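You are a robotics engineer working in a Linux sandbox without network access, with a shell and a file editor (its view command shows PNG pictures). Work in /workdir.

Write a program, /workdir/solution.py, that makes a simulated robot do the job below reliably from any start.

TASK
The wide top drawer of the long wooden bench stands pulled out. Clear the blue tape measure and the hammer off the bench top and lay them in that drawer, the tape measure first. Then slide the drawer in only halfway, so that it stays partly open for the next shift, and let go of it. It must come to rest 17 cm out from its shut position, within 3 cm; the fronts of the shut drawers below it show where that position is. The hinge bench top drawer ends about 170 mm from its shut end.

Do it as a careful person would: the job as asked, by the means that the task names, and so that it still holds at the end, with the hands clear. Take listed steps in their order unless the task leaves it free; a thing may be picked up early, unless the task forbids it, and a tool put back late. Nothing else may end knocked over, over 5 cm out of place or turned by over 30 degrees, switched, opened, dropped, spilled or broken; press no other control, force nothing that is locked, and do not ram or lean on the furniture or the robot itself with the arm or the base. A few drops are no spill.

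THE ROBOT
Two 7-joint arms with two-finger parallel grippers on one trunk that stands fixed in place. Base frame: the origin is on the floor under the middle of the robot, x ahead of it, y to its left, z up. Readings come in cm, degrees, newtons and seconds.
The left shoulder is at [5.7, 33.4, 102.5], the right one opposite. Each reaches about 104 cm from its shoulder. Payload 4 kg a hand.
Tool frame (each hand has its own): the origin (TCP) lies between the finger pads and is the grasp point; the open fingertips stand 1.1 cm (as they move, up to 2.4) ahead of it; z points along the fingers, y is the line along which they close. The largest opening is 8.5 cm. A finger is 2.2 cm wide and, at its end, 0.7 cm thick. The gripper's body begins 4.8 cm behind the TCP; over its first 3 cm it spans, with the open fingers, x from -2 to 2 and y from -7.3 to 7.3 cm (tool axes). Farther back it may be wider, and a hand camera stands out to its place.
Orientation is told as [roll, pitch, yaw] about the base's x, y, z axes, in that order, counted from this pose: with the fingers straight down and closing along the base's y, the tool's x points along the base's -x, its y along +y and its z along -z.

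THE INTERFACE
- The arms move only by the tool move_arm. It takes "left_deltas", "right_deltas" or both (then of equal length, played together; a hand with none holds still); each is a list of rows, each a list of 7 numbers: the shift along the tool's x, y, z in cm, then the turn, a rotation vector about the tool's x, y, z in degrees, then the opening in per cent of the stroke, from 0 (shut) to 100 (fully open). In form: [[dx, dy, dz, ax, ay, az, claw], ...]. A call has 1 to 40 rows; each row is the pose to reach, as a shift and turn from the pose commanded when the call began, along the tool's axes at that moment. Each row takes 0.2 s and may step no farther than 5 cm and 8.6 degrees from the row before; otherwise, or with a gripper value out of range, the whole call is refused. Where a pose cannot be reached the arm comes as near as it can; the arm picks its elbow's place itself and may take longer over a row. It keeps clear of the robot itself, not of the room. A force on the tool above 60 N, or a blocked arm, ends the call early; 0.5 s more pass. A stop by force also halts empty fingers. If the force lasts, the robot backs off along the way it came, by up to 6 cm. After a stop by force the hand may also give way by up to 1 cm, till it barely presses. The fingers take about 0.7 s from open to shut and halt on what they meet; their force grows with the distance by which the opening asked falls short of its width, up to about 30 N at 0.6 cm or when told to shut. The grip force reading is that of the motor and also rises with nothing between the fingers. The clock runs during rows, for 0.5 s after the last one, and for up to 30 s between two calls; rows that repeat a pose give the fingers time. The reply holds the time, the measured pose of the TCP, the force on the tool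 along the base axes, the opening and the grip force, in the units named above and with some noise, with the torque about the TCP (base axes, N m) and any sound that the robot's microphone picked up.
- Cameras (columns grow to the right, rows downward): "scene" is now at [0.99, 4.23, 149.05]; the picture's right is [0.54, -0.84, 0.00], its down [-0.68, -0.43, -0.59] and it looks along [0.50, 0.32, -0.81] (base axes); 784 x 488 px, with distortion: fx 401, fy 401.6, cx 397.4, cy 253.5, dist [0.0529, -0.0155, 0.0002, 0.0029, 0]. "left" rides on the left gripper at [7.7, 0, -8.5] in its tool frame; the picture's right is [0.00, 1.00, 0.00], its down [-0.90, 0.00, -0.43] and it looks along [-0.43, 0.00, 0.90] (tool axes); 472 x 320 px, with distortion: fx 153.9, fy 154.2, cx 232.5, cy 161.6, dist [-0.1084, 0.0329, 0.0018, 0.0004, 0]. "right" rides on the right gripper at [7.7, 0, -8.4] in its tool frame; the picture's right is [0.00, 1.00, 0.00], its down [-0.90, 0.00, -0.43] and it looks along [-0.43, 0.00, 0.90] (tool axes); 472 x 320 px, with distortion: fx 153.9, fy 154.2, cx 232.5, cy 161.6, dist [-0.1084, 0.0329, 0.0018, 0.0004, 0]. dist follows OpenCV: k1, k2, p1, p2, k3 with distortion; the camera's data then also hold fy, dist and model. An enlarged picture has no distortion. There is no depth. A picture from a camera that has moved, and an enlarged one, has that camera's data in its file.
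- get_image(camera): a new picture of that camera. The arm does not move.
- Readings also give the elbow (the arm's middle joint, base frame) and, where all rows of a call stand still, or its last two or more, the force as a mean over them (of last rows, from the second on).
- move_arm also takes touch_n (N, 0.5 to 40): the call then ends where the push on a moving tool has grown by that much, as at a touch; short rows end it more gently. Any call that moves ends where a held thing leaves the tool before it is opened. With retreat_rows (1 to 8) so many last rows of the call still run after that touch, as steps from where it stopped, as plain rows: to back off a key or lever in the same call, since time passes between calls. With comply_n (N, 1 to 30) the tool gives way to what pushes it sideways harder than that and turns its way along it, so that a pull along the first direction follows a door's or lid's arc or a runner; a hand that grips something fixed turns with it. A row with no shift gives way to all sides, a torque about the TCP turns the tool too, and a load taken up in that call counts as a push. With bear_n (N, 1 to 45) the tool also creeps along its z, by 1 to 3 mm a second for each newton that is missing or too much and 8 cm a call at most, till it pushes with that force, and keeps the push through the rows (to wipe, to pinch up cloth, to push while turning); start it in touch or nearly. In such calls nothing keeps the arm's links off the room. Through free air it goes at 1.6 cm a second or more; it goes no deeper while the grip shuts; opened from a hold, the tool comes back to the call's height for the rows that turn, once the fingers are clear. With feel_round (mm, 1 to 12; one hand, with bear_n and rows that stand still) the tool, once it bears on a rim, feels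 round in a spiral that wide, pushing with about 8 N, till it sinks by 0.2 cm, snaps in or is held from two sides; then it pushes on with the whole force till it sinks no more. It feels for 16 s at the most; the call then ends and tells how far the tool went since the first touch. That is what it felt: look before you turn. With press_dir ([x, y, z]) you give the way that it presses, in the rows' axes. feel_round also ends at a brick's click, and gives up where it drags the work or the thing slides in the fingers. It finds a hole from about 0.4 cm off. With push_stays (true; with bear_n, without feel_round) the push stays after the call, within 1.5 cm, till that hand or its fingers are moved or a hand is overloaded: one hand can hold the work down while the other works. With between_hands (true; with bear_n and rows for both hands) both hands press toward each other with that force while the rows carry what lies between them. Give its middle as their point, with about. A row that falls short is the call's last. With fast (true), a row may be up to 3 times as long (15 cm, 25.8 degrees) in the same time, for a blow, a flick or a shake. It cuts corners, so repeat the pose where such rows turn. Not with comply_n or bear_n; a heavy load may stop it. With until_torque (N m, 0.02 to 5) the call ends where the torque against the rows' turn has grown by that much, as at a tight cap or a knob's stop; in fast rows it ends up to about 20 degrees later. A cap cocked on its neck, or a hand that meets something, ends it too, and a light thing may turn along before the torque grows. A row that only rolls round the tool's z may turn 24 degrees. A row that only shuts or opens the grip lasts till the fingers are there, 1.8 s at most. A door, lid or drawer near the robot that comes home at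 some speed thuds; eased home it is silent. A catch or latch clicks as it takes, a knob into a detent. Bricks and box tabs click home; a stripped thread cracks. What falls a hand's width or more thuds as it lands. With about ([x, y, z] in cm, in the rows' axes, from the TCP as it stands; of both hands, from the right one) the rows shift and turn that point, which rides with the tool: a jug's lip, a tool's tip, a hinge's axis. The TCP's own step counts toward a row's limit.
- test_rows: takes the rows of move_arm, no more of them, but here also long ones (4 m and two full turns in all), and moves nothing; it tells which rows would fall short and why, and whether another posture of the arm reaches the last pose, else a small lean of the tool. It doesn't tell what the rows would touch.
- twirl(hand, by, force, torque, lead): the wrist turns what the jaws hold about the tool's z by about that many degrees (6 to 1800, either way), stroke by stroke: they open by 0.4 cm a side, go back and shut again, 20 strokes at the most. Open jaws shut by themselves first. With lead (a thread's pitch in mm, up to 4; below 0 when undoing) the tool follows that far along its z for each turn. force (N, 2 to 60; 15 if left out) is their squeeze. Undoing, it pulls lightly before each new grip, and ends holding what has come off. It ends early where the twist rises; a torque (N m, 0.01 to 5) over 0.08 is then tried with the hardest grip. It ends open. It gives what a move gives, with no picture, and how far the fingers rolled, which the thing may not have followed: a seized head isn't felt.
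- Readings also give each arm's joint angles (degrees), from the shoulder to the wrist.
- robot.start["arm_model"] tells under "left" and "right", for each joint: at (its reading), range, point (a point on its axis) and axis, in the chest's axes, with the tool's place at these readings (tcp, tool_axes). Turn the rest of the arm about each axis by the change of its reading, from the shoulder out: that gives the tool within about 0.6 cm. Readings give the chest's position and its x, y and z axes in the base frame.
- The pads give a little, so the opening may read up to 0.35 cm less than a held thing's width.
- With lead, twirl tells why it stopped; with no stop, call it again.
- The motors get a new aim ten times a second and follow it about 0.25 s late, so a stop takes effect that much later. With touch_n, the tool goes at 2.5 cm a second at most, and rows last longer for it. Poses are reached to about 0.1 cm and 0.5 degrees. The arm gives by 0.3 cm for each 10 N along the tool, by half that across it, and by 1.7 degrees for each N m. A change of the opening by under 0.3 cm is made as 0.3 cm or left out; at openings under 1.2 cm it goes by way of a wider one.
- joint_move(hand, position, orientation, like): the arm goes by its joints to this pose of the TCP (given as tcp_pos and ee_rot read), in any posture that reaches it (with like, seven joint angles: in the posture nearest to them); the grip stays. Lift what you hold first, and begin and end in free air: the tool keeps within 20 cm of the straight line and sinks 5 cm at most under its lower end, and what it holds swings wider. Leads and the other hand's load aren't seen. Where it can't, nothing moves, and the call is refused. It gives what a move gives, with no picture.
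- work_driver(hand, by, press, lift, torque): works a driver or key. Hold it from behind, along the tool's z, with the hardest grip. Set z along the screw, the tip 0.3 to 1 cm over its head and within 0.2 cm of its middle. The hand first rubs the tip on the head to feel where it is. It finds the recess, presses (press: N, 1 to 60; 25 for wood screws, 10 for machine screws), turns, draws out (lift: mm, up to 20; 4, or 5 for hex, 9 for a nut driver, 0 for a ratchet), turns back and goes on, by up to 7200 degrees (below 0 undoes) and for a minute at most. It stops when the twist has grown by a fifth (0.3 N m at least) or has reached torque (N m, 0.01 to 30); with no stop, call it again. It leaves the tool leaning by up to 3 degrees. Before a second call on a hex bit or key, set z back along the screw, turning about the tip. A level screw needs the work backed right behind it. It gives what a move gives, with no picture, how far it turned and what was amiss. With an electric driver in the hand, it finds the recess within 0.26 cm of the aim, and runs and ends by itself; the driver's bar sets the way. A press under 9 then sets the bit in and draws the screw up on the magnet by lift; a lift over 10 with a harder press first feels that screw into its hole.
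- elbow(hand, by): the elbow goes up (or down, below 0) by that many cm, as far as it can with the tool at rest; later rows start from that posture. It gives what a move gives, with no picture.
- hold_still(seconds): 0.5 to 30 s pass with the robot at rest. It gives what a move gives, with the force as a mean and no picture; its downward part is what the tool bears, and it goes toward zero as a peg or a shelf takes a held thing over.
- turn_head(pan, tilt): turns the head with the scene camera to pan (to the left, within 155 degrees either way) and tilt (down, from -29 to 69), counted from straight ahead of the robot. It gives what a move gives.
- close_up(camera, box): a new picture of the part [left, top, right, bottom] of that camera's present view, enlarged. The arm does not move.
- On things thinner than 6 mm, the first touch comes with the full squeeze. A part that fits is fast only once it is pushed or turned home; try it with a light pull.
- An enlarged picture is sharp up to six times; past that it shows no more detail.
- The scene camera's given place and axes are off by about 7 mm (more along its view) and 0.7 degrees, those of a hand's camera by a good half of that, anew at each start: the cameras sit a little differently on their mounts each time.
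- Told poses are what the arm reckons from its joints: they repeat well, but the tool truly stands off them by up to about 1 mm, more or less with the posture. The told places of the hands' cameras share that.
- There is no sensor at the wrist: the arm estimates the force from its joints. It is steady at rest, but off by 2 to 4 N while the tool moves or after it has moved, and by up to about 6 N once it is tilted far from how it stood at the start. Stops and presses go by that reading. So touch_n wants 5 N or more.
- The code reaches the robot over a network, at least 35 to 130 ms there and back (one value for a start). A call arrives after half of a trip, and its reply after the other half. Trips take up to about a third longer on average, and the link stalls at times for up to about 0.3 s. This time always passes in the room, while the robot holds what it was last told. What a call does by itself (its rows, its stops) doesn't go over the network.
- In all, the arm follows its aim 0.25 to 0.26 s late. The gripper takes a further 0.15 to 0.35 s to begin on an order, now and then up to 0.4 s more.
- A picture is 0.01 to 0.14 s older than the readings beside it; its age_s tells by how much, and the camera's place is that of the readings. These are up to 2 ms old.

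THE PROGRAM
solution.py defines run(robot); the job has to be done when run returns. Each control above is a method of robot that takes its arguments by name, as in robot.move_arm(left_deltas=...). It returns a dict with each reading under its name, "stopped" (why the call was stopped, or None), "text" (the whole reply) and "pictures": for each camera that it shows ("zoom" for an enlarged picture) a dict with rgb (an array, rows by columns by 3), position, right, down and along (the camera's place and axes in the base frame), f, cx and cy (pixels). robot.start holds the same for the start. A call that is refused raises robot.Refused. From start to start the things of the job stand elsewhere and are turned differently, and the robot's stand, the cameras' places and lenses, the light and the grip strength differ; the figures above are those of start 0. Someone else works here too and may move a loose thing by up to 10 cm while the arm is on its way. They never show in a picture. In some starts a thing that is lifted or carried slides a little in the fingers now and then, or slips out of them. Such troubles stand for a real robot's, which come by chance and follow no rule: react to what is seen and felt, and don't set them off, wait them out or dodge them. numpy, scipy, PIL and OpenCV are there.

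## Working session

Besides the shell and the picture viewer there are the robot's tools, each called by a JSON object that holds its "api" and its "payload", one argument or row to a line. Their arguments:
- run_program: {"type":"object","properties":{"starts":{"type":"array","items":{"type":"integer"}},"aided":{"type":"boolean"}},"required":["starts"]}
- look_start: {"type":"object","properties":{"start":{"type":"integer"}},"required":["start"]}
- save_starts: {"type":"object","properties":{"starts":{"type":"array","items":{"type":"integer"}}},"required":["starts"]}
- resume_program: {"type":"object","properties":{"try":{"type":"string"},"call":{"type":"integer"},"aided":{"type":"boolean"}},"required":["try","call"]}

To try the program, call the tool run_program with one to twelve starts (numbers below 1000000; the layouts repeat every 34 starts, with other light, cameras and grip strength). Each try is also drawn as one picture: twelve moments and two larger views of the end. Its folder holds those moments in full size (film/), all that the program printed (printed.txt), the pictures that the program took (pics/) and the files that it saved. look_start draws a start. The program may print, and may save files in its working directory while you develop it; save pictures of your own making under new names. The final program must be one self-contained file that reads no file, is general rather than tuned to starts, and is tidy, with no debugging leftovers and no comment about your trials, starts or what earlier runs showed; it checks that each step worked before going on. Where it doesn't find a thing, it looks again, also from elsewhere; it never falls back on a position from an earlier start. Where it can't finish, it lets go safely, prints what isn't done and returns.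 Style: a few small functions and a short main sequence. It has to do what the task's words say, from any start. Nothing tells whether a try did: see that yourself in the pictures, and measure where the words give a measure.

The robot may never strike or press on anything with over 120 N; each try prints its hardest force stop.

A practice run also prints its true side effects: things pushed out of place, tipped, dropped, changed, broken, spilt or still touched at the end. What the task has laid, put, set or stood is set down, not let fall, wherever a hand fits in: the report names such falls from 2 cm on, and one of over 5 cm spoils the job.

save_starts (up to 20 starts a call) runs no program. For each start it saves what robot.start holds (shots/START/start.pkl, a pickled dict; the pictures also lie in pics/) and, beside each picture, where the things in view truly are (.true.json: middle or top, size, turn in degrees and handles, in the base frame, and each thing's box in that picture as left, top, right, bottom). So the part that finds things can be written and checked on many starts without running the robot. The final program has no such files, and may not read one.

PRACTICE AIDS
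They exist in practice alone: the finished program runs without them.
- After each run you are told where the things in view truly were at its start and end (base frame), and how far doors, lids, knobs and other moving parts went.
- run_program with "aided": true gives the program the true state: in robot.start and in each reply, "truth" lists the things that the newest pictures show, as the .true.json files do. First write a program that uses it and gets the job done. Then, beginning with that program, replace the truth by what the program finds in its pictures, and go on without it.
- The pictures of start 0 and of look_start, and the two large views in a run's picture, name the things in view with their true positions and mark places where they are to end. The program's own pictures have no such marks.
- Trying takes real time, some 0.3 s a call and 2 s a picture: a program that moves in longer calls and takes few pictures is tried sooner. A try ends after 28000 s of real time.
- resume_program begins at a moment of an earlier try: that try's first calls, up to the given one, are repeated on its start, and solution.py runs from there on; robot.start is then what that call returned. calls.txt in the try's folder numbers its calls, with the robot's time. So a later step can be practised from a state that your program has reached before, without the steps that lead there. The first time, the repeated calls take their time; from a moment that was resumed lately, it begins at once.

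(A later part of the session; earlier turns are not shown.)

```bash
cd /workdir/dev; cat -n core.py
```

```text
     1	"""Lay the tape measure and the hammer in the bench's open top drawer, then leave the drawer 17 cm out.
     2	
     3	Lengths are in cm and angles in degrees, in the robot's base frame.
     4	"""
     5	from collections import namedtuple
     6	from itertools import product
     7	
     8	import cv2
     9	import numpy as np
    10	from scipy.spatial.transform import Rotation as Rot
    11	
    12	OPENING = 17.0
    13	BENCH_Z, LIP_Z = 90.0, 86.5                            # the bench top's upper and lower face
    14	RIM_Z, SIDE_Z, BAR_Z, FLOOR_Z = 85.3, 83.5, 79.3, 73.2  # the drawer's front, sides, handle and floor
    15	OVERHANG = 1.5                         # of the bench top, beyond the shut fronts
    16	BAR_OUT, WALL, INSIDE = 3.5, 2.8, 42.2  # the handle's stand-off, the front's thickness, half the drawer's inner width
    17	UPPER_ARM, FOREARM, HAND = 42.1, 31.4, 31.0
    18	HAND_POINTS = np.array([(x, s * y, z) for s in (1, -1) for x, y, z in (
    19	    (0, 5, 0), (0, 7.3, -5), (10.5, 2.2, -9), (8, 4.5, -20), (-3.5, 3.5, -12), (-3.5, 3.5, -18), (-3.5, 3.5, -25))])
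    20	UP = np.array([0.0, 0.0, 1.0])
    21	
    22	
    23	class Trouble(Exception):
    24	    """The job cannot go on."""
    25	
    26	
    27	# ---------------------------------------------------------------- geometry
    28	
    29	def unit(angle):
    30	    return np.array([np.cos(np.radians(angle)), np.sin(np.radians(angle)), 0.0])
    31	
    32	
    33	def bearing(vector):
    34	    return np.degrees(np.arctan2(vector[1], vector[0]))
    35	
    36	
    37	def wrap(angle):
    38	    return (angle + 180) % 360 - 180
    39	
    40	
    41	def attitude(heading, pitch=0.0, roll=0.0):
    42	    """Tool axes with the camera's side toward heading, the fingers tipped that way by pitch and leftward by roll."""
    43	    return Rot.from_euler("ZXY", [heading, roll, -pitch], degrees=True).as_matrix() * [1, -1, -1]
    44	
    45	
    46	def patch(us, vs):
    47	    return np.array(list(product(np.ravel(us), np.ravel(vs))), float)
    48	
    49	
    50	class Place(namedtuple("Place", "x y yaw")):
    51	    """A position and direction on the floor plan; u runs along the direction and v to its left."""
    52	
    53	    def at(self, u, v, z=0.0):
    54	        c, s, _ = unit(self.yaw)
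    55	        return np.stack(np.broadcast_arrays(self.x + c * u - s * v, self.y + s * u + c * v, z), -1)
    56	
    57	    def moved(self, u, v, turn=0.0):
    58	        return Place(*self.at(u, v)[:2], self.yaw + turn)
    59	
    60	    def local(self, points):
    61	        offset = points - self.at(0, 0)
    62	        return offset @ unit(self.yaw), offset @ unit(self.yaw + 90)
    63	
    64	    def gap(self, other):
    65	        return np.hypot(self.x - other.x, self.y - other.y)
    66	
    67	
    68	class Drawer(namedtuple("Drawer", "edge out")):
    69	    """The bench's edge over the drawer's middle, facing inward, and how far the front stands out from it."""
    70	
    71	    def holds(self, points):
    72	        u, v = self.edge.local(points)
    73	        return np.all((u > -self.out) & (abs(v) < INSIDE + 2))
    74	
    75	    def clears(self, points, contents, margin=3.0):
    76	        """Whether the points keep off the bench top, the drawer's walls and the things in it."""
    77	        u, v = self.edge.local(points)
    78	        open_floor = (u > WALL - self.out + margin) & (abs(v) < INSIDE - margin)
    79	        top = np.where(u > -margin, BENCH_Z + margin, np.where(open_floor, FLOOR_Z, RIM_Z + margin))
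    80	        for place in contents:
    81	            top = np.maximum(top, (FLOOR_Z + 3.5 + margin) * (np.hypot(*place.local(points)) < 5 + margin))
    82	        return np.all(points[:, 2] > top)
    83	
    84	
    85	# ---------------------------------------------------------------- seeing
    86	
    87	class TopView:
    88	    """A picture laid flat on the level z, for seeking a shape of some reach within half of a centre."""
    89	
    90	    def __init__(self, pic, centre, half, reach, cell, z):
    91	        self.cell, self.border = cell, int(reach / cell) + 1
    92	        steps = cell * np.arange(-int(half / cell) - self.border, int(half / cell) + self.border + 1)
    93	        points = Place(centre[0], centre[1], 0).at(steps[None], steps[:, None], z)
    94	        self.points = points[self.border:-self.border, self.border:-self.border]
    95	        rays = points - pic["position"]
    96	        depth = np.maximum(rays @ pic["along"], 1e-3)
    97	        x, y = (np.clip(rays @ pic[axis] / depth, -3, 3) for axis in ("right", "down"))
    98	        k1, k2, p1, p2, k3 = pic.get("dist", np.zeros(5))
    99	        r2 = x * x + y * y
   100	        gain = 1 + r2 * (k1 + r2 * (k2 + r2 * k3))
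   101	        col = pic["cx"] + pic["f"] * (x * gain + 2 * p1 * x * y + p2 * (r2 + 2 * x * x))
   102	        row = pic["cy"] + pic.get("fy", pic["f"]) * (y * gain + p1 * (r2 + 2 * y * y) + 2 * p2 * x * y)
   103	        height, width = pic["rgb"].shape[:2]
   104	        self.seen = (col > 1) & (col < width - 2) & (row > 1) & (row < height - 2) & (r2 < 4)
   105	        if pic.get("on_hand"):  # the open jaws hide the picture's lower part
   106	            self.seen &= y < np.interp(abs(x), [0.3, 0.31, 0.52, 0.72, 1.05, 2], [0.6, 0.1, 0.1, 0.36, 0.42, 1])
   107	        self.rgb = cv2.remap(np.float32(pic["rgb"]), np.float32(col), np.float32(row), cv2.INTER_LINEAR,
   108	                             borderMode=cv2.BORDER_REPLICATE)
   109	
   110	    def blur(self, layer, cm):
   111	        return cv2.GaussianBlur(layer, (0, 0), cm / self.cell)
   112	
   113	    def edges(self, blur, faint):
   114	        """Edges as complex numbers: their strength (0 to 1), at twice the angle of their normal."""
   115	        gy, gx = np.gradient(self.blur(np.log(self.rgb + 12), blur), self.cell, axis=(0, 1))
   116	        slope = gx + 1j * gy
   117	        return np.complex64(self.seen * (slope * slope).mean(2) / ((abs(slope) ** 2).mean(2) + faint ** 2))
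   118	
   119	    def ridges(self):
   120	        """Narrow strips that are brighter (up to 1) or darker (down to -1) than their surroundings."""
   121	        shade = self.blur(np.log(self.rgb[..., 0] + 12), 0.3)
   122	        return self.seen * np.clip((shade - self.blur(shade, 1.2)) / 0.2, -1, 1)
   123	
   124	    def mean(self, layer, shape, yaw):
   125	        """For every place sought, the layer's mean over the shape set down there."""
   126	        layer, n = np.float32(layer), len(self.points)
   127	        corners = np.rint(Place(0, 0, yaw).at(*shape.T) / self.cell).astype(int) + self.border
   128	        return sum(layer[y:y + n, x:x + n] for x, y, _ in corners) / len(shape)
   129	
   130	    def best(self, rate, yaws):
   131	        """The highest rating and its place."""
   132	        found = []
   133	        for yaw in yaws:
   134	            scores = rate(yaw)
   135	            found.append((scores.max(), Place(*self.points.reshape(-1, 3)[scores.argmax(), :2], yaw)))
   136	        return max(found)
   137	
   138	
   139	def facing(edges, normal):
   140	    return (edges * np.complex64(np.exp(-2j * np.radians(normal)))).real
   141	
   142	
   143	def match_front(pics, centre, half, cell, yaws):
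   144	    """The middle of the drawer's front: a bright rim, with two side walls and a bare floor behind it."""
   145	    across, back = np.arange(-44, 45, 2), np.arange(4, 30, 2)
   146	    levels = [[TopView(pic, centre, half, 54, cell, z) for pic in pics] for z in (RIM_Z, SIDE_Z, FLOOR_Z)]
   147	    front, sides, floor = (sum(view.edges(max(0.7 * cell, 0.3), 0.15) for view in views) for views in levels)
   148	    rim, view = sum(view.ridges() for view in levels[0]), levels[0][0]
   149	    return view.best(lambda yaw: view.mean(facing(front, yaw), patch((0, 1.6), across), yaw)
   150	                     + view.mean(rim, patch((0.5, 1.1), across), yaw)
   151	                     + view.mean(facing(sides, yaw + 90), patch(back, (-43.5, -42.4, 42.4, 43.5)), yaw)
   152	                     - view.mean(abs(floor), patch(back[4:11:2], across[5:-5:2]), yaw), yaws)
   153	
   154	
   155	def match_edge(pic, front):
   156	    """The bench top's edge: the line behind the front where the drawer's yellow wood gives way to a redder one."""
   157	    view = TopView(pic, front.at(26, 0), 18, 36, 0.25, LIP_Z)
   158	    gy, gx = np.gradient(view.blur(np.log((view.rgb[..., 0] + 10) / (view.rgb[..., 1] + 10)), 0.3), view.cell)
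   159	    step = view.seen * np.tanh((gx * unit(front.yaw)[0] + gy * unit(front.yaw)[1]) / 0.08)
   160	    u, v = front.local(view.points)
   161	    line = patch(0, np.arange(-35, 36))
   162	    return view.best(lambda yaw: view.mean(step, line, yaw) * (abs(v) < 0.25) * (u > 10), [front.yaw])
   163	
   164	
   165	def tape_outline(grow):
   166	    """The case round its middle: a half circle, and a flat base on its left."""
   167	    r = 3.55 + grow
   168	    arc = [r * unit(angle)[:2] for angle in range(180, 361, 12)]
   169	    return np.vstack([arc, patch((-r, r), (0.9, 1.8, 2.7)), patch(np.linspace(-r, r, 11), r)])
   170	
   171	
   172	def match_tape(pic, centre, half, cell, yaws, level):
   173	    """The tape measure: blue just inside its outline, and not blue just outside it."""
   174	    view, below = (TopView(pic, centre, half, 6, cell, level + z) for z in (3.3, 0.3))
   175	    top, bottom = (v.seen * np.clip(2 * v.blur(np.log((v.rgb[..., 2] + 10) / (v.rgb[..., 0] + 10)), 0.15) + 0.6, 0, 1)
   176	                   for v in (view, below))
   177	    footprint = np.minimum(top, bottom)
   178	    return view.best(lambda yaw: view.mean(top, tape_outline(-0.35), yaw)
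   179	                     - view.mean(footprint, tape_outline(0.35), yaw), yaws)
   180	
   181	
   182	def match_hammer(pic, centre, half, cell, yaws, level):
   183	    """The hammer's balance point, facing its head: a steel bar across the end of a wooden handle."""
   184	    view = TopView(pic, centre, half, 25, cell, level + 1.4)
   185	    warmth = view.blur(view.rgb[..., 0] - view.rgb[..., 2], 0.15)
   186	    ground = cv2.morphologyEx(warmth, cv2.MORPH_CLOSE, np.ones((int(5 / cell) | 1,) * 2))
   187	    steel = view.seen * np.clip((ground - warmth) / np.maximum(ground, 30) / 0.7, 0, 1)
   188	    wood = view.seen * np.clip(warmth / (view.rgb[..., 0] + 5) / 0.15 - 0.7, 0, 1)
   189	    edges = view.edges(0.2, 0.2)
   190	
   191	    def rate(yaw):
   192	        def mean(layer, us, vs, share=0.6):
   193	            shape = patch(us, vs)
   194	            return view.mean(layer, shape, yaw) / np.maximum(view.mean(view.seen, shape, yaw), share)
   195	
   196	        def both(layer, us, vs, share=0.6):
   197	            return np.minimum(mean(layer, us, vs, share), mean(layer, us, np.negative(vs), share))
   198	
   199	        lines = facing(edges, yaw + 90)
   200	        head = (both(steel, (3.8, 4.4, 5), (1.5, 2.5, 3.5, 4.4)) - 0.5 * mean(steel, (1.6, 7.2), (-4.5, -3.2, 3.2, 4.5))
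   201	                - 0.3 * mean(steel, (3.8, 5), (-6.8, 6.8)))
   202	        neck, shaft = (both(lines, us, (0.7, 1.1, 1.5), share) - 0.7 * mean(lines, us, (-3.2, 3.2), share).clip(0)
   203	                       for us, share in ((np.arange(-5.6, 2, 1.5), 0.5), (np.arange(-23.6, -7, 2.5), 0.3)))
   204	        wooden = mean(wood, np.arange(-23, 2, 2), (-0.8, 0.8), 0.2)
   205	        return head.clip(0) * np.sqrt(neck.clip(0) * (shaft + 0.1).clip(0.05)) * wooden ** 2
   206	    return view.best(rate, yaws)
   207	
   208	
   209	def camera_shift(pic):
   210	    """How far to the right of its told place a hand camera sits, from the mirror symmetry of the fingers."""
   211	    top, first = int(pic["cy"] + 0.12 * pic["f"]), int(2 * pic["cx"]) - 40
   212	    dark = cv2.GaussianBlur(np.exp(pic["rgb"][top:top + 35, :, 0] / -60.0), (0, 0), 0.8)
   213	    mirror = sum(np.convolve(row, -row) for row in np.gradient(dark, axis=1))
   214	    return 12 * (pic["cx"] - (first + mirror[first:first + 81].argmax()) / 2) / pic["f"]
   215	
   216	
   217	# sure: the least rating that counts; middle: the height of the grip; claw: the opening to come with
   218	Thing = namedtuple("Thing", "name match sure middle width claw rolls outline")
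   219	TAPE = Thing("tape measure", match_tape, 0.62, 1.7, 7.1, 100, (0,), tape_outline(0.5))
   220	HAMMER = Thing("hammer", match_hammer, 0.12, 1.3, 2.4, 65, range(-20, 21, 5),
   221	               np.vstack([patch(np.arange(-25, 3, 3), (-1.6, 1.6)), patch((3, 6), (-5.6, 0, 5.6))]))
   222	
   223	
   224	# ---------------------------------------------------------------- moving
   225	
   226	class Arm:
   227	    """One arm, with its last readings. A pose is a position and a matrix of tool axes."""
   228	
   229	    def __init__(self, robot, side):
   230	        self.robot, self.side, self.claw = robot, side, 100
   231	        self.sign = 1 if side == "left" else -1
   232	        self.shoulder = np.array([5.7, 33.4 * self.sign, 102.5])
   233	        self.home = np.array([28.0, 48.0 * self.sign, 115.0]), attitude(30 * self.sign)
   234	        self.shift = camera_shift(robot.start["pictures"][side])
   235	        self.note(robot.start)
   236	
   237	    def note(self, reply):
   238	        self.pos = np.array(reply[self.side + "_tcp_pos"])
   239	        self.R = Rot.from_euler("xyz", reply[self.side + "_ee_rot"], degrees=True).as_matrix() * [-1, 1, -1]
   240	        self.width = reply[self.side + "_gripper_width"]
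   241	
   242	    def picture(self, wide=False):
   243	        if wide:
   244	            pic = self.robot.get_image(camera=self.side)["pictures"][self.side]
   245	        else:
   246	            pic = self.robot.close_up(camera=self.side, box=[66, 10, 406, 240])["pictures"]["zoom"]
   247	        return dict(pic, position=pic["position"] + self.shift * np.array(pic["right"]), on_hand=True)
   248	
   249	    def posture(self, pos, R):
   250	        """The joint angles for a pose, with the elbow up; None where the wrist is too near or too far."""
   251	        to_wrist = pos - HAND * R[:, 2] - self.shoulder
   252	        span, azimuth = np.linalg.norm(to_wrist), bearing(to_wrist)
   253	        if not 28 < span < 71.5:
   254	            return None
   255	        lift = np.arccos(to_wrist[2] / span) - np.arccos((UPPER_ARM**2 + span**2 - FOREARM**2) / (2 * UPPER_ARM * span))
   256	        bend = np.arccos((span**2 - UPPER_ARM**2 - FOREARM**2) / (2 * UPPER_ARM * FOREARM))
   257	        forearm, normal = np.sin(lift + bend) * unit(azimuth) + np.cos(lift + bend) * UP, unit(azimuth + 90)
   258	        hinge = np.cross(forearm, R[:, 2])
   259	        twist = np.arctan2(np.cross(normal, hinge) @ forearm, normal @ hinge)
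   260	        spin = np.arctan2(-hinge @ R[:, 0], -hinge @ R[:, 1])
   261	        angles = np.degrees([np.radians(azimuth), lift, 0, bend, twist, np.arccos(forearm @ R[:, 2]), spin])
   262	        return angles * [-self.sign, 1, 1, 1, self.sign, 1, self.sign]
   263	
   264	    def reaches(self, *poses):
   265	        postures = (self.posture(*pose) for pose in poses)
   266	        return all(q is not None and abs(q[4]) < 120 and 15 < q[5] < 112 and abs(q[6]) < 155 for q in postures)
   267	
   268	    def path(self, poses, step=4.0, turn=7.0):
   269	        """Short steps from the first pose through the others, turning the way that avoids the wrist's stop."""
   270	        knots, steps = [], []
   271	        for pos, R in poses:
   272	            heading, roll, pitch = Rot.from_matrix(R * [1, -1, -1]).as_euler("ZXY", degrees=True)
   273	            azimuth = bearing(pos - HAND * R[:, 2] - self.shoulder)
   274	            knots.append(np.array([*pos, azimuth + wrap(heading - azimuth), -pitch, roll]))
   275	        for a, b in zip(knots, knots[1:]):
   276	            count = int(max(np.linalg.norm((b - a)[:3]) / step, np.linalg.norm((b - a)[3:]) / turn)) + 1
   277	            steps += [(knot[:3], attitude(*knot[3:])) for knot in np.linspace(a, b, count + 1)[1:]]
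   278	        return steps
   279	
   280	    def move(self, *poses, step=4.0, turn=7.0, **options):
   281	        """Go through the poses, and tell whether the hand got to the last one."""
   282	        steps = self.path([(self.pos, self.R), *poses], step, turn)
   283	        for first in range(0, len(steps), 40):
   284	            rows = [[*self.R.T @ (pos - self.pos), *Rot.from_matrix(self.R.T @ R).as_rotvec(degrees=True), self.claw]
   285	                    for pos, R in steps[first:first + 40]]
   286	            reply = self.robot.move_arm(**{self.side + "_deltas": np.array(rows).tolist()}, **options)
   287	            self.note(reply)
   288	            if reply["stopped"]:
   289	                break
   290	        return np.linalg.norm(self.pos - steps[-1][0]) < 0.6
   291	
   292	    def grip(self, claw):
   293	        if claw != self.claw:
   294	            self.claw = claw
   295	            self.note(self.robot.move_arm(**{self.side + "_deltas": [[0] * 6 + [claw]] * 4}))
   296	
   297	    def holds(self, width):
   298	        return self.claw == 0 and abs(self.width - width) < 0.8
   299	
   300	    def unwind(self):
   301	        """Go home by the joints, into the posture that all other moves start from."""
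   302	        pos, R = self.home
   303	        turned = Rot.from_matrix(R * [-1, 1, -1]).as_euler("xyz", degrees=True)
   304	        self.note(self.robot.joint_move(hand=self.side, position=pos.tolist(), orientation=turned.tolist(),
   305	                                        like=self.posture(pos, R).tolist()))
   306	
   307	    def park(self):
   308	        if np.linalg.norm(self.pos - self.home[0]) > 2:
   309	            self.move(self.home)
   310	
   311	    def set_down(self, z):
   312	        """Lower what the hand holds until it is borne, which should be at about the height z."""
   313	        for force in (6, 10):
   314	            if self.pos[2] > z + 1:
   315	                self.move((self.pos + (z - 1.5 - self.pos[2]) * UP, self.R), step=0.5, touch_n=force)
   316	
   317	    def withdraw(self, claw):
   318	        """Open the jaws, draw them out along the fingers, and rise clear of the bench."""
   319	        self.grip(claw)
   320	        pos, R = backed((self.pos, self.R), 8)
   321	        self.move((pos, R), (pos + max(BENCH_Z + 10 - pos[2], 0) * UP, R))
   322	        self.grip(100)
   323	
   324	
   325	def backed(pose, distance):
   326	    return pose[0] - distance * pose[1][:, 2], pose[1]
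   327	
   328	
   329	def nearest(arms, point):
   330	    """The arm that is nearer to the point, with the other one out of its way."""
   331	    arm, other = sorted(arms, key=lambda arm: np.linalg.norm(arm.shoulder - point))
   332	    other.park()
   333	    return arm
   334	
   335	
   336	def look_from(arms, place, z, pitch, wide=False):
   337	    """A picture from over the place, or from as near to it as a hand gets."""
   338	    pos, R = place.at(0, 0, z), attitude(place.yaw, pitch)
   339	    arm = nearest(arms, pos)
   340	    for share in np.arange(0, 1, 0.05):
   341	        pose = pos + share * (arm.home[0] - pos), R
   342	        if arm.reaches(pose):
   343	            arm.move(pose)
   344	            break
   345	    return arm.picture(wide)
   346	
   347	
   348	# ---------------------------------------------------------------- the drawer
   349	
   350	def measure_drawer(arms, edge):
   351	    """The drawer as seen from over a guess of the bench's edge, or None."""
   352	    pic = look_from(arms, edge.moved(-15, 0), 110, 15, wide=True)
   353	    rating, front = match_front([pic], edge.at(-24, 0), 18, 0.25, edge.yaw + np.arange(-5, 5.1, 0.5))
   354	    strength, edge = match_edge(pic, front)
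   355	    return Drawer(edge, edge.gap(front)) if rating > 1.1 and strength > 0.25 else None
   356	
   357	
   358	def find_drawer(robot, arms):
   359	    start = robot.start["pictures"]
   360	    pics = [start["scene"]] + [dict(start[arm.side], on_hand=True) for arm in arms]
   361	    for pan in (40, 0, -40, None):
   362	        front = match_front(pics, (40, 0), 85, 0.9, range(-100, 101, 2))[1]
   363	        drawer = measure_drawer(arms, front.moved(30, 0))
   364	        if drawer or pan is None:
   365	            break
   366	        robot.turn_head(pan=pan, tilt=50)
   367	        pics += [robot.get_image(camera="scene")["pictures"]["scene"]] + [arm.picture(wide=True) for arm in arms]
   368	    if not drawer:
   369	        raise Trouble("the open drawer was not found")
   370	    return drawer
   371	
   372	
   373	def push_by_handle(arms, drawer, distance):
   374	    bar = drawer.edge.at(-drawer.out - BAR_OUT, 0, BAR_Z)
   375	    arm = nearest(arms, bar)
   376	    for slant, side in product((45, 55, 65, 35), (1, -1)):
   377	        R = attitude(drawer.edge.yaw + 90 * side, 0, -slant * side)
   378	        grasp = backed((bar, R), 0.9)
   379	        before, pushed = backed(grasp, 9), (grasp[0] + distance * unit(drawer.edge.yaw), R)
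   380	        if arm.reaches(before, grasp, pushed):
   381	            break
   382	    else:
   383	        raise Trouble("the drawer's handle is out of reach")
   384	    arm.move((before[0] + 15 * UP, R), before)
   385	    arm.grip(45)
   386	    arm.move(grasp, touch_n=8)
   387	    arm.grip(0)
   388	    if arm.holds(1.2):
   389	        arm.move(pushed, step=0.5, touch_n=25)
   390	    arm.withdraw(45)
   391	
   392	
   393	def slide_in(arms, drawer):
   394	    for _ in range(6):
   395	        seen = measure_drawer(arms, drawer.edge) or measure_drawer(arms, drawer.edge.moved(-4, -8))
   396	        if not seen:
   397	            raise Trouble("the drawer's opening could not be measured")
   398	        excess = seen.out + OVERHANG - OPENING
   399	        if abs(excess) < 1.5:
   400	            return
   401	        push_by_handle(arms, seen, excess)
   402	    raise Trouble("the drawer would not come to rest at its opening")
   403	
   404	
   405	# ---------------------------------------------------------------- the things
   406	
   407	def sight(pic, thing, level, centre, half):
   408	    """The thing's place on this level in the picture, or None."""
   409	    rating, place = thing.match(pic, centre, half, 0.35, range(0, 360, 4), level)
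   410	    if rating > thing.sure:
   411	        return thing.match(pic, place, 1, 0.12, place.yaw + np.arange(-6, 7, 1.5), level)[1]
   412	    return None
   413	
   414	
   415	def seek(arms, drawer, thing, expected):
   416	    """The thing's place and level, on the bench or in the drawer; the expected level is looked at first."""
   417	    over_bench = [(-5, v, 115, 30) for v in (-20, 15, -50)]
   418	    over_drawer = [(-18, -15, 105, 15), (-18, 15, 105, 15), (-30, -15, 102, 45)]
   419	    views = (over_bench, over_drawer) if expected == BENCH_Z else (over_drawer, over_bench)
   420	    for u, v, z, pitch in (view for pair in zip(*views) for view in pair):
   421	        pic = look_from(arms, drawer.edge.moved(u, v), z, pitch)
   422	        for level in (BENCH_Z, FLOOR_Z):
   423	            place = sight(pic, thing, level, drawer.edge.at(0, v), 45)
   424	            if place:
   425	                ray = place.at(0, 0, level) - pic["position"]
   426	                behind_edge = drawer.edge.local(place.at(0, 0, level) + ray * (BENCH_Z - level) / ray[2])[0] > -1
   427	                if behind_edge == (level == BENCH_Z):
   428	                    return place, level
   429	    raise Trouble(f"the {thing.name} was not found")
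   430	
   431	
   432	def hand_pose(thing, place, level, lean):
   433	    """The hand's pose for holding a thing that lies at this place, with the fingertips just off the ground."""
   434	    turn, pitch, roll = lean
   435	    R = attitude(place.yaw + turn, pitch, roll)
   436	    tips = [(1.1, gap / 2 + 0.7, np.sqrt(5.7**2 - (gap / 2 - 0.6)**2) - 3.3) for gap in (thing.width, 0.085 * thing.claw)]
   437	    height = 0.3 + max(tips @ abs(R[2]))
   438	    return place.at(0, 0, level + thing.middle) + R[:, 2] * (height - thing.middle) / R[2, 2], R
   439	
   440	
   441	def route(drawer, thing, grasp, spot, lean):
   442	    """From the grasp to just over the spot. The thing is turned over the bench, and never crosses the floor."""
   443	    lifted, R = backed(grasp, 8)
   444	    over_spot, turned = hand_pose(thing, spot, BENCH_Z + 8, lean)
   445	    over_bench = over_spot + (6 - drawer.edge.local(spot.at(0, 0))[0]) * unit(drawer.edge.yaw)
   446	    return [(lifted, R), (np.append(lifted[:2], over_spot[2]), R), (over_bench, turned), (over_spot, turned),
   447	            hand_pose(thing, spot, FLOOR_Z + 2.5, lean)]
   448	
   449	
   450	def plan(arm, drawer, thing, place, level, contents):
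   451	    """The most upright lean of the hand that takes the thing to a free spot in the drawer, and that spot."""
   452	    def fits(pose, *more):
   453	        return arm.reaches(pose) and drawer.clears(np.vstack([pose[0] + HAND_POINTS @ pose[1].T, *more]), contents)
   454	
   455	    def bother(spot):
   456	        off_middle = abs(drawer.edge.local(spot.at(*thing.outline.T))[0] - middle).mean()
   457	        return 5 * off_middle + np.hypot(*spot.local(arm.shoulder)) + 0.1 * abs(wrap(spot.yaw - place.yaw))
   458	
   459	    middle = (WALL - drawer.out) / 2
   460	    spots = (drawer.edge.moved(middle + u, v, turn) for u, v, turn in product((0, -3, 3), range(-32, 33, 4), range(0, 360, 15)))
   461	    spots = sorted((spot for spot in spots if drawer.clears(spot.at(*thing.outline.T, FLOOR_Z + 1), contents)), key=bother)
   462	    leans = sorted(product((0, 180), range(0, 51, 5), thing.rolls), key=lambda lean: lean[1] + 3 * abs(lean[2]))
   463	    for lean in leans:
   464	        grasp = hand_pose(thing, place, level, lean)
   465	        if arm.reaches(grasp, backed(grasp, 10)) and (level == BENCH_Z or fits(grasp)):
   466	            for spot in spots:
   467	                if fits(hand_pose(thing, spot, FLOOR_Z, lean)) and \
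   468	                        arm.reaches(*arm.path(route(drawer, thing, grasp, spot, lean), 8, 20)):
   469	                    return lean, spot
   470	    raise Trouble(f"the {thing.name} lies out of reach")
   471	
   472	
   473	def pick(arm, thing, place, level, lean, heights):
   474	    """Come down on the thing, looking again at each of the heights, and grip it. Tells whether it is held."""
   475	    pos, R = backed(hand_pose(thing, place, level, lean), heights[0])
   476	    arm.move((np.append(pos[:2], max(pos[2], BENCH_Z + 9)), R))
   477	    for height in heights:
   478	        arm.move(backed(hand_pose(thing, place, level, lean), height))
   479	        seen = sight(arm.picture(), thing, level, place, 3)
   480	        if not seen or seen.gap(place) > 2.5 or abs(wrap(seen.yaw - place.yaw)) > 15:
   481	            return False
   482	        if height == heights[0]:
   483	            place = seen
   484	    arm.grip(thing.claw)
   485	    grasp = hand_pose(thing, place, level, lean)
   486	    if arm.move(backed(grasp, 4)) and arm.move(grasp, step=0.5, touch_n=7):
   487	        arm.grip(0)
   488	    return arm.holds(thing.width)
   489	
   490	
   491	def stow(arms, drawer, thing, contents):
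   492	    """Lay the thing in the drawer, and return the place where it is then seen to lie."""
   493	    expected, last = BENCH_Z, None
   494	    for _ in range(10):
   495	        place, level = seek(arms, drawer, thing, expected)
   496	        if level == FLOOR_Z and drawer.holds(place.at(*thing.outline.T)):
   497	            return place
   498	        arm = nearest(arms, place.at(0, 0, level))
   499	        lean, spot = plan(arm, drawer, thing, place, level, contents)
   500	        unmoved, last, expected = last and last.gap(place) < 1, place, BENCH_Z
   501	        if pick(arm, thing, place, level, lean, (10,) if unmoved else (10, 4.5)):
   502	            arm.move(*route(drawer, thing, (arm.pos, arm.R), spot, lean), step=2, turn=5)
   503	            if arm.holds(thing.width):
   504	                arm.set_down(hand_pose(thing, spot, FLOOR_Z, lean)[0][2])
   505	                expected = FLOOR_Z
   506	        arm.withdraw(thing.claw)
   507	    raise Trouble(f"the {thing.name} could not be carried over")
   508	
   509	
   510	# ---------------------------------------------------------------- the job
   511	
   512	def run(robot):
   513	    arms = [Arm(robot, "left"), Arm(robot, "right")]
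   514	    to_do = ["lay the tape measure in the drawer", "lay the hammer in the drawer", "slide the drawer in halfway"]
   515	    try:
   516	        for arm in arms:
   517	            arm.unwind()
   518	        drawer, contents = find_drawer(robot, arms), []
   519	        for thing in (TAPE, HAMMER):
   520	            contents.append(stow(arms, drawer, thing, contents))
   521	            to_do.pop(0)
   522	        slide_in(arms, drawer)
   523	    except (Trouble, robot.Refused) as why:
   524	        print(f"Stopped: {why}. Not done: {'; '.join(to_do)}.")
   525	        for arm in arms:
   526	            if arm.claw == 0:
   527	                arm.set_down(FLOOR_Z + 2)
   528	                arm.withdraw(100)
```

```bash
cd /workdir/dev; cat wrap.py; echo ------; cat data.py; echo ------; cat ev.py; echo ------; cat h2.py; echo ------; cat cal3.py; echo -----; cat t_plan.py; ls
```

```text
# ======== development wrapper
import pickle, traceback, time
REC = []; STATE = dict(truth=None, t=0)
def log(*a):
    with open("log.txt", "a") as f: print(f"{STATE['t']:6.1f}", *a, file=f)
def true(name):
    return next((t for t in STATE["truth"] or [] if t["name"] == name), None)
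def true_place(name):
    t = true(name)
    if not t: return None, None
    p = Place(*t["centre"][:2], t["yaw"])
    return (p.moved(9.5, 0.3) if name == "hammer" else p), t["centre"][2]
class Proxy:
    def __init__(s, r): s.r = r; s.start = r.start; s.Refused = r.Refused; STATE["truth"] = r.start.get("truth")
    def __getattr__(s, name):
        def call(**kw):
            r = getattr(s.r, name)(**kw)
            if r.get("pictures"): STATE["truth"] = r.get("truth")
            if "t" in r: STATE["t"] = r["t"]
            if name in ("move_arm", "joint_move"):
                sd = kw.get("hand") or ("left" if "left_deltas" in kw else "right")
                R = Rot.from_euler("xyz", r[sd + "_ee_rot"], degrees=True).as_matrix() * [-1, 1, -1]
                h, ro, p = Rot.from_matrix(R * [1, -1, -1]).as_euler("ZXY", degrees=True)
                extra = [l for l in r["text"].split("\n") if not any(l.startswith(k) for k in ("t:", "left_", "right_", "chest", "head pan", "left joints allow", "right joints allow"))]
                log(f"   {sd[0]} n{len(kw.get(sd + '_deltas', []))} {np.round(r[sd + '_tcp_pos'], 1).tolist()} a[{h:.0f},{-p:.0f},{ro:.0f}] F{r[sd + '_force']} T{r[sd + '_ft_torque']} w {r[sd + '_gripper_width']} q{np.round(r[sd + '_joint angles']).astype(int).tolist()}", extra or "")
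            return r
        return call
def traced(name, show):
    f = globals()[name]
    def g(*a, **k):
        out = f(*a, **k); show(out, *a, **k); return out
    globals()[name] = g
_picture = Arm.picture
def picture(self, wide=False):
    import sys
    pic = _picture(self, wide)
    fr = sys._getframe(1); tag = fr.f_code.co_name
    if tag == "look_from": tag = fr.f_back.f_code.co_name
    if tag == "pick": tag += str(fr.f_locals["height"])
    f2 = fr
    while f2 and "thing" not in f2.f_locals: f2 = f2.f_back
    REC.append(dict(tag=tag, thing=f2.f_locals["thing"].name if f2 else None, pic=pic, truth=STATE["truth"], t=STATE["t"]))
    return pic
Arm.picture = picture
def spy(thing):
    def match(pic, centre, half, cell, yaws, level):
        rating, place = thing.match(pic, centre, half, cell, yaws, level)
        tp, z = true_place(thing.name)
        err = f"err {np.round(tp.local(place.at(0, 0)), 2).tolist()} {wrap(place.yaw - tp.yaw):.0f} z {z}" if tp else "no truth"
        log("MATCH", REC[-1]["tag"], thing.name, "fine" if half <= 1 else "coarse", level, f"{rating:.2f}", np.round(place, 1).tolist(), err)
        return rating, place
    return thing._replace(match=match)
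TAPE, HAMMER = spy(TAPE), spy(HAMMER)
def show_front(out, pics, *a):
    d = true("hinge bench top drawer"); err = ""
    if d:
        ax = -np.array(d["axis"]); P = Place(*(np.array(d["handles"][0]) + 3.5 * ax)[:2], bearing(ax))
        err = f"err {np.round(P.local(out[1].at(0, 0)), 1).tolist()} {out[1].yaw - P.yaw:.1f} now {d['now']}"
    log("FRONT", len(pics), f"{out[0]:.2f}", err)
traced("match_front", show_front)
traced("match_edge", lambda out, pic, front: log("EDGE", f"{out[0]:.2f} opening {out[1].gap(front) + 1.5:.1f}"))
traced("plan", lambda out, arm, drawer, *a: log("PLAN", arm.side, out[0], np.round(drawer.edge.local(out[1].at(0, 0))).tolist(), round(wrap(out[1].yaw - drawer.edge.yaw))))
traced("pick", lambda out, *a: log("PICK", a[1].name, out))
traced("stow", lambda out, *a: log("STOWED", a[2].name))
_run = run
def run(robot):
    try:
        _run(Proxy(robot))
        log("END", time.process_time())
    except Exception:
        log(traceback.format_exc()); raise
    finally:
        pickle.dump(REC, open("rec2.pkl", "wb"))
------
import core, numpy as np, pickle, glob, re
from core import *
from vis import recs2, tr
def true_place(r, name, off=9.0):
    t = tr(r, name)
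    if not t: return None, None
    p = Place(*t["centre"][:2], t["yaw"])
    if name == "hammer": p = p.moved(off, 0)
    return p, (BENCH_Z if t["centre"][2] > 85 else FLOOR_Z)
ALL = list(recs2())

import os
def recal():
    out=pickle.load(open('cal.pkl','rb')); best={}
    for o,r in zip(out,ALL):
        pic=r['pic']; k=(r['run'],round(pic['f']/(1 if 'dist' not in pic else 1e9)))
        side=(r['run'], 'start9' in r['run'] and r['tag']=='measure_drawer')
        best[side]=max(best.get(side,(0.45,(0,0,0))),(o[1],tuple(o[0])))
        al,dn,rt=(np.array(pic[k]) for k in('along','down','right')); a=np.arcsin(0.43)
        R=np.array([-np.sin(a)*al-np.cos(a)*dn,rt,np.cos(a)*al-np.sin(a)*dn]).T
        e=np.array(best[side][1])*[1,0,1]
        pic['position']=pic['position']+R@e
if os.environ.get('CAL'): recal()
------
from data import *
import sys, importlib
from multiprocessing import Pool
from vis import project
def in_view(r,p,l):
    uv=project(r['pic'],p.at(4,0,l+1.5)); h,w=r['pic']['rgb'].shape[:2]
    return 0.04*w<uv[0]<0.96*w and 0.04*h<uv[1]<0.8*h
def close_one(a):
    i,name,fn,off=a; r=ALL[i]; match=FN[fn]; p,l=true_place(r,name,off)
    rng=np.random.default_rng(i); c=p.moved(*rng.uniform(-1,1,2))
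    s,q=match(r['pic'],c,3,0.15,[p.yaw+rng.normal()*1.5],l)
    return i,s,*p.local(q.at(0,0)),wrap(q.yaw-p.yaw)
def far_one(a):
    i,name,fn,off=a; r=ALL[i]; match=FN[fn]; p,l=true_place(r,name,off)
    pic=r['pic']; out=[]
    c=pic['position']+pic['along']*(85-pic['position'][2])/pic['along'][2]
    for level in (BENCH_Z,FLOOR_Z):
        s,q=match(pic,c,45,0.35,range(0,360,4),level)
        good=p is not None and l==level and p.gap(q)<2.5
        if good: q=match(pic,q,1,0.12,q.yaw+np.arange(-6,7,1.5),level)[1]
        same=False
        if p is not None and l!=level:
            ray=q.at(0,0,level+1.5)-pic['position']; x=pic['position']+ray*(l+1.5-pic['position'][2])/ray[2]
            same=np.hypot(*p.local(x))<9
        out.append((level,s,good,same,q,(*p.local(q.at(0,0)),wrap(q.yaw-p.yaw)) if good else None, p is not None and l==level and in_view(r,p,l)))
    return i,out
FN={}
def close(name,fn,off=9.0,show=8):
    FN['f']=fn
    idx=[i for i,r in enumerate(ALL) if r['tag'].startswith('pick') and r['thing']==name and tr(r,name)]
    def centred(r):
        p,l=true_place(r,name,off); pic=r['pic']
        z=(np.array(pic['along'])*0.9-np.array(pic['down'])*0.43); tcp=pic['position']+z*8.45+(np.array(pic['along'])*0.43+np.array(pic['down'])*0.9)*7.7
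        return np.hypot(*p.local(tcp+z*(l+1.3-tcp[2])/z[2]))<3
    idx=[i for i in idx if centred(ALL[i])]
    with Pool(2) as P: R=np.array(P.map(close_one,[(i,name,'f',off) for i in idx]))
    for tag in ('pick10','pick4.5'):
        m=np.array([ALL[int(i)]['tag']==tag for i in R[:,0]]); E=R[m]
        print(tag,len(E),'score min/p10/med',np.round(np.percentile(E[:,1],[0,10,50]),2),'mean',np.round(E[:,2:].mean(0),2),'sd',np.round(E[:,2:].std(0),2),'max',np.round(abs(E[:,2:]).max(0),2))
    bad=np.maximum(np.maximum(abs(R[:,2]),abs(R[:,3])),abs(R[:,4])/6)
    for k in list(np.argsort(-bad)[:show])+list(np.argsort(R[:,1])[:show//2]):
        r=ALL[int(R[k,0])]; print('  ',r['run'],r['k'],r['tag'],np.round(R[k,1:],2))
def far(name,fn,off=9.0,show=6,every=1):
    FN['f']=fn
    idx=[i for i,r in enumerate(ALL) if r['tag']=='seek'];seen=set();keep=[]
    for i in idx:
        r=ALL[i];p,l=true_place(r,name,off);key=(r['start'],None if p is None else tuple(np.round(p)),tuple(np.round(r['pic']['position'])))
        if key not in seen: seen.add(key);keep.append(i)
    with Pool(2) as P: R=P.map(far_one,[(i,name,'f',off) for i in keep[::every]])
    T=[];F=[];S=[];M=[]
    for i,out in R:
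        r=ALL[i]
        for level,s,good,same,q,e,should in out:
            d=(round(float(s),2),r['run'],r['k'],level,np.round(q).tolist())
            if good: T.append((*d,np.round(e,1).tolist()))
            elif same: S.append(d)
            else: F.append(d)
            if should and not good: M.append(d)
    E=np.array([t[-1] for t in T]); print('far true',len(T),'p0/5/50',np.percentile([t[0] for t in T],[0,5,50]).round(2),'err mean',E.mean(0).round(2),'sd',E.std(0).round(2),'max',abs(E).max(0))
    for t in sorted(T)[:show]: print('   T',t)
    for t in sorted(F)[::-1][:show]: print('   F',t)
    for t in sorted(S)[::-1][:2]: print('   S',t)
    for t in M[:show]: print('   MISS',t)
if __name__=='__main__':
    close('hammer',match_hammer,9.5); close('tape measure',match_tape)
------
from ev import *
def make(**k):
    P=dict(scale=0.25,faint=0.2,blur=0.2,side=1.3,end=5.2,hw=1.15,wd=0.5,med=9,e0=0.0,we=1.0,ws=1.0,dk=0.35); P.update(k)
    def match(pic, centre, half, cell, yaws, level):
        view = TopView(pic, centre, half, 25, cell, level + 1.4)
        shade = view.blur(np.log(view.rgb + 8), 0.15)
        warmth = shade[..., 0] - shade[..., 2]
        ground = cv2.medianBlur(np.uint8(np.clip(150 * warmth, 0, 255)), int(P['med'] / cell) | 1) / 150
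        steel = view.seen * np.clip((ground - warmth) / P['scale'], 0, 1)
        wood = view.seen * np.clip(warmth / 0.15 - 0.7, 0, 1)
        light = shade[..., 0] - view.blur(shade[..., 0], 2.0)
        dark = view.seen * np.clip(-light / P['dk'], 0, 1)
        edges = view.edges(P['blur'], P['faint'])
        def rate(yaw):
            def mean(layer, us, vs, share=0.6):
                shape = patch(us, vs)
                return view.mean(layer, shape, yaw) / np.maximum(view.mean(view.seen, shape, yaw), share)
            def both(layer, us, vs, share=0.6):
                return np.minimum(mean(layer, us, vs, share), mean(layer, us, np.negative(vs), share))
            lines = facing(edges, yaw + 90); H = 4.9
            bar = np.arange(-4.5, 4.6, 1)
            head = mean(steel, (H - 0.6, H, H + 0.6), bar) - 0.5 * mean(steel, (H - 2.8, H + 2.8), bar[::3]) - 0.5 * mean(steel, (H - 0.6, H + 0.6), (-6.6, 6.6))
            rim = mean(-lines, (H - P['side'], H + P['side']), (-4.3, -3.5, -2.7, 2.7, 3.5, 4.3)) + both(lines, (H - 0.4, H + 0.4), (P['end'] - 0.2, P['end'] + 0.2))
            neck, shaft = (both(lines, us, (P['hw'] - 0.35, P['hw'], P['hw'] + 0.35), share) - 0.7 * mean(lines, us, (-3.2, 3.2), share).clip(0)
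                           for us, share in ((np.arange(-5.1, 2.5, 1.5), 0.5), (np.arange(-23.1, -6, 2.5), 0.3)))
            wooden = mean(wood, np.arange(-23, 2, 2), (-0.8, 0.8), 0.2)
            lit = 1 - P['wd'] * mean(dark, np.arange(-5.1, 2.5, 1.5), (-0.5, 0.5))
            return head.clip(0) ** P['ws'] * (rim + P['e0']).clip(0) ** P['we'] * np.sqrt(neck.clip(0) * (shaft + 0.1).clip(0.05)) * wooden ** 2 * lit
        return view.best(rate, yaws)
    return match
if __name__=='__main__':
    for k in (dict(),dict(wd=0),dict(wd=1),dict(ws=0.5),dict(ws=0.5,wd=1),dict(ws=0.5,wd=1,faint=0.12)):
        print(k); close('hammer',make(**k),show=0)
------
from data import *
from multiprocessing import Pool
def project(pic, points):
    rays = points - pic["position"]
    depth = np.maximum(rays @ pic["along"], 1e-3)
    x, y = (np.clip(rays @ pic[axis] / depth, -3, 3) for axis in ("right", "down"))
    k1, k2, p1, p2, k3 = pic.get("dist", np.zeros(5))
    r2 = x * x + y * y
    gain = 1 + r2 * (k1 + r2 * (k2 + r2 * k3))
    col = pic["cx"] + pic["f"] * (x * gain + 2 * p1 * x * y + p2 * (r2 + 2 * x * x))
    row = pic["cy"] + pic.get("fy", pic["f"]) * (y * gain + p1 * (r2 + 2 * y * y) + 2 * p2 * x * y)
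    return cv2.remap(np.float32(pic["rgb"]), np.float32(col), np.float32(row), cv2.INTER_LINEAR, borderMode=cv2.BORDER_REPLICATE)
def fingertips(grow, tip=1.1):
    inner, end, outer = 4.25 - grow, tip + 1.3*grow, 4.95 + grow
    points = [(-1.1, inner, z) for z in (0.9, 0.2, -0.5, -1.2)] + [(x, inner, tip) for x in (-0.7, 0, 0.7)] + [(1.1, y, end) for y in (4.4, 4.6, 4.8)] + [(1.1, outer, z) for z in (0.9, 0.5)]
    return np.vstack([points, np.multiply(points, (1, -1, 1))])
def camera_error(pic, pos, R, g=0.08):
    steps = np.arange(-1.5, 1.51, 0.1)
    errors = np.array(list(product(steps, steps, steps)))
    outside, inside = (np.log(project(pic, pos + (fingertips(grow) - errors[:, None]) @ R.T)[..., 0] + 10) for grow in (g, -g))
    sc = np.tanh((outside - inside) / 0.6).mean(1)
    return errors[sc.argmax()], sc.max()
def tool(pic, r):
    al,dn,rt=(np.array(pic[k]) for k in('along','down','right'))
    a=np.arcsin(0.43)
    X=-np.sin(a)*al-np.cos(a)*dn; Z=np.cos(a)*al-np.sin(a)*dn
    return np.array([X,rt,Z]).T
def one(i):
    r=ALL[i]; pic=r['pic']
    if not pic.get('on_hand'): return None
    R=tool(pic,r); pos=pic['position']-R@np.array([7.7,0,-8.45])
    return camera_error(pic,pos,R)
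if __name__=='__main__':
    import time;t=time.time()
    with Pool(2) as P: out=P.map(one,range(len(ALL)))
    print((time.time()-t)*2/len(ALL))
    pickle.dump(out,open('cal.pkl','wb'))
    runs=sorted({r['run'] for r in ALL})
    for run in runs:
        E=np.array([[*o[0],o[1]] for o,r in zip(out,ALL) if r['run']==run]); m=np.median(E,0)
        print(run,len(E),m.round(2),'first',E[0].round(2),'maxdev',abs(E-m)[:,:3].max(0).round(2),'min score',E[:,3].min().round(2))
-----
import core, numpy as np, pickle, time, sys
from core import *
from vis import frame
from tab import truth
from multiprocessing import Pool
class Rb: start=pickle.load(open('/workdir/shots/0/start.pkl','rb'))
arms=[Arm(Rb,'left'),Arm(Rb,'right')]
near=lambda p:min(arms,key=lambda a:np.linalg.norm(a.shoulder-p))
def one(i):
    H,a,l=frame(i);th=truth(i)
    dr=Drawer(Place(*(H+35*a)[:2],bearing(a)),31.5)
    t=th['tape measure'];h=th['hammer']
    T=Place(*t['centre'][:2],t['yaw']);M=Place(*h['centre'][:2],h['yaw']).moved(9.5,0.3)
    out=f"{i:2d} "
    t0=time.time()
    def pl(thing,p,c):
        try: return plan(near(p.at(0,0,90)),dr,thing,p,90,c)
        except Trouble: return None
    lean,spot=pl(TAPE,T,[]);f=lambda lean,spot:f"{lean} {np.round(dr.edge.local(spot.at(0,0))).tolist()} {wrap(spot.yaw-dr.edge.yaw):.0f}"
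    out+=f"tape {f(lean,spot)} "
    r=pl(HAMMER,M,[spot]);out+=f"| ham at {M.x:.0f},{M.y:.0f},{M.yaw:.0f}: {f(*r) if r else None} {time.time()-t0:.1f}s |"
    for thing,P,c in((TAPE,T,[]),(HAMMER,M,[spot])):
        for ang in (0,45,-45,90,-90):
            d=10*unit(dr.edge.yaw+ang);r=pl(thing,Place(P.x+d[0],P.y+d[1],P.yaw),c)
            out+=f" {r[0][1]}/{r[0][2]}" if r else " XXX"
        out+=" |"
    return out
with Pool(2) as p:
    for o in p.map(one,range(34)): print(o)
a.png
aided.py
b.png
base.py
cal.pkl
cal3.py
core.py
data.py
ev.py
exp1.py
exp2.py
exp3.py
exp4.py
exp5.py
exp6.py
exp7.py
geo.py
h.png
h2.py
m0.png
m1.png
m2.png
mont.py
motion.py
o1.txt
quiet.py
recs.py
see.py
see_old.py
t1.py
t2.py
t_cal.py
t_cal2.py
t_dr.py
t_dr2.py
t_dr3.py
t_edge.py
t_ham.py
t_handle.py
t_plan.py
t_post.py
t_tape.py
tab.py
v2.py
v3.py
v4.py
v5.py
v6.py
v7.py
v8.py
v_ham.py
v_rec.py
vis.py
wrap.py
```

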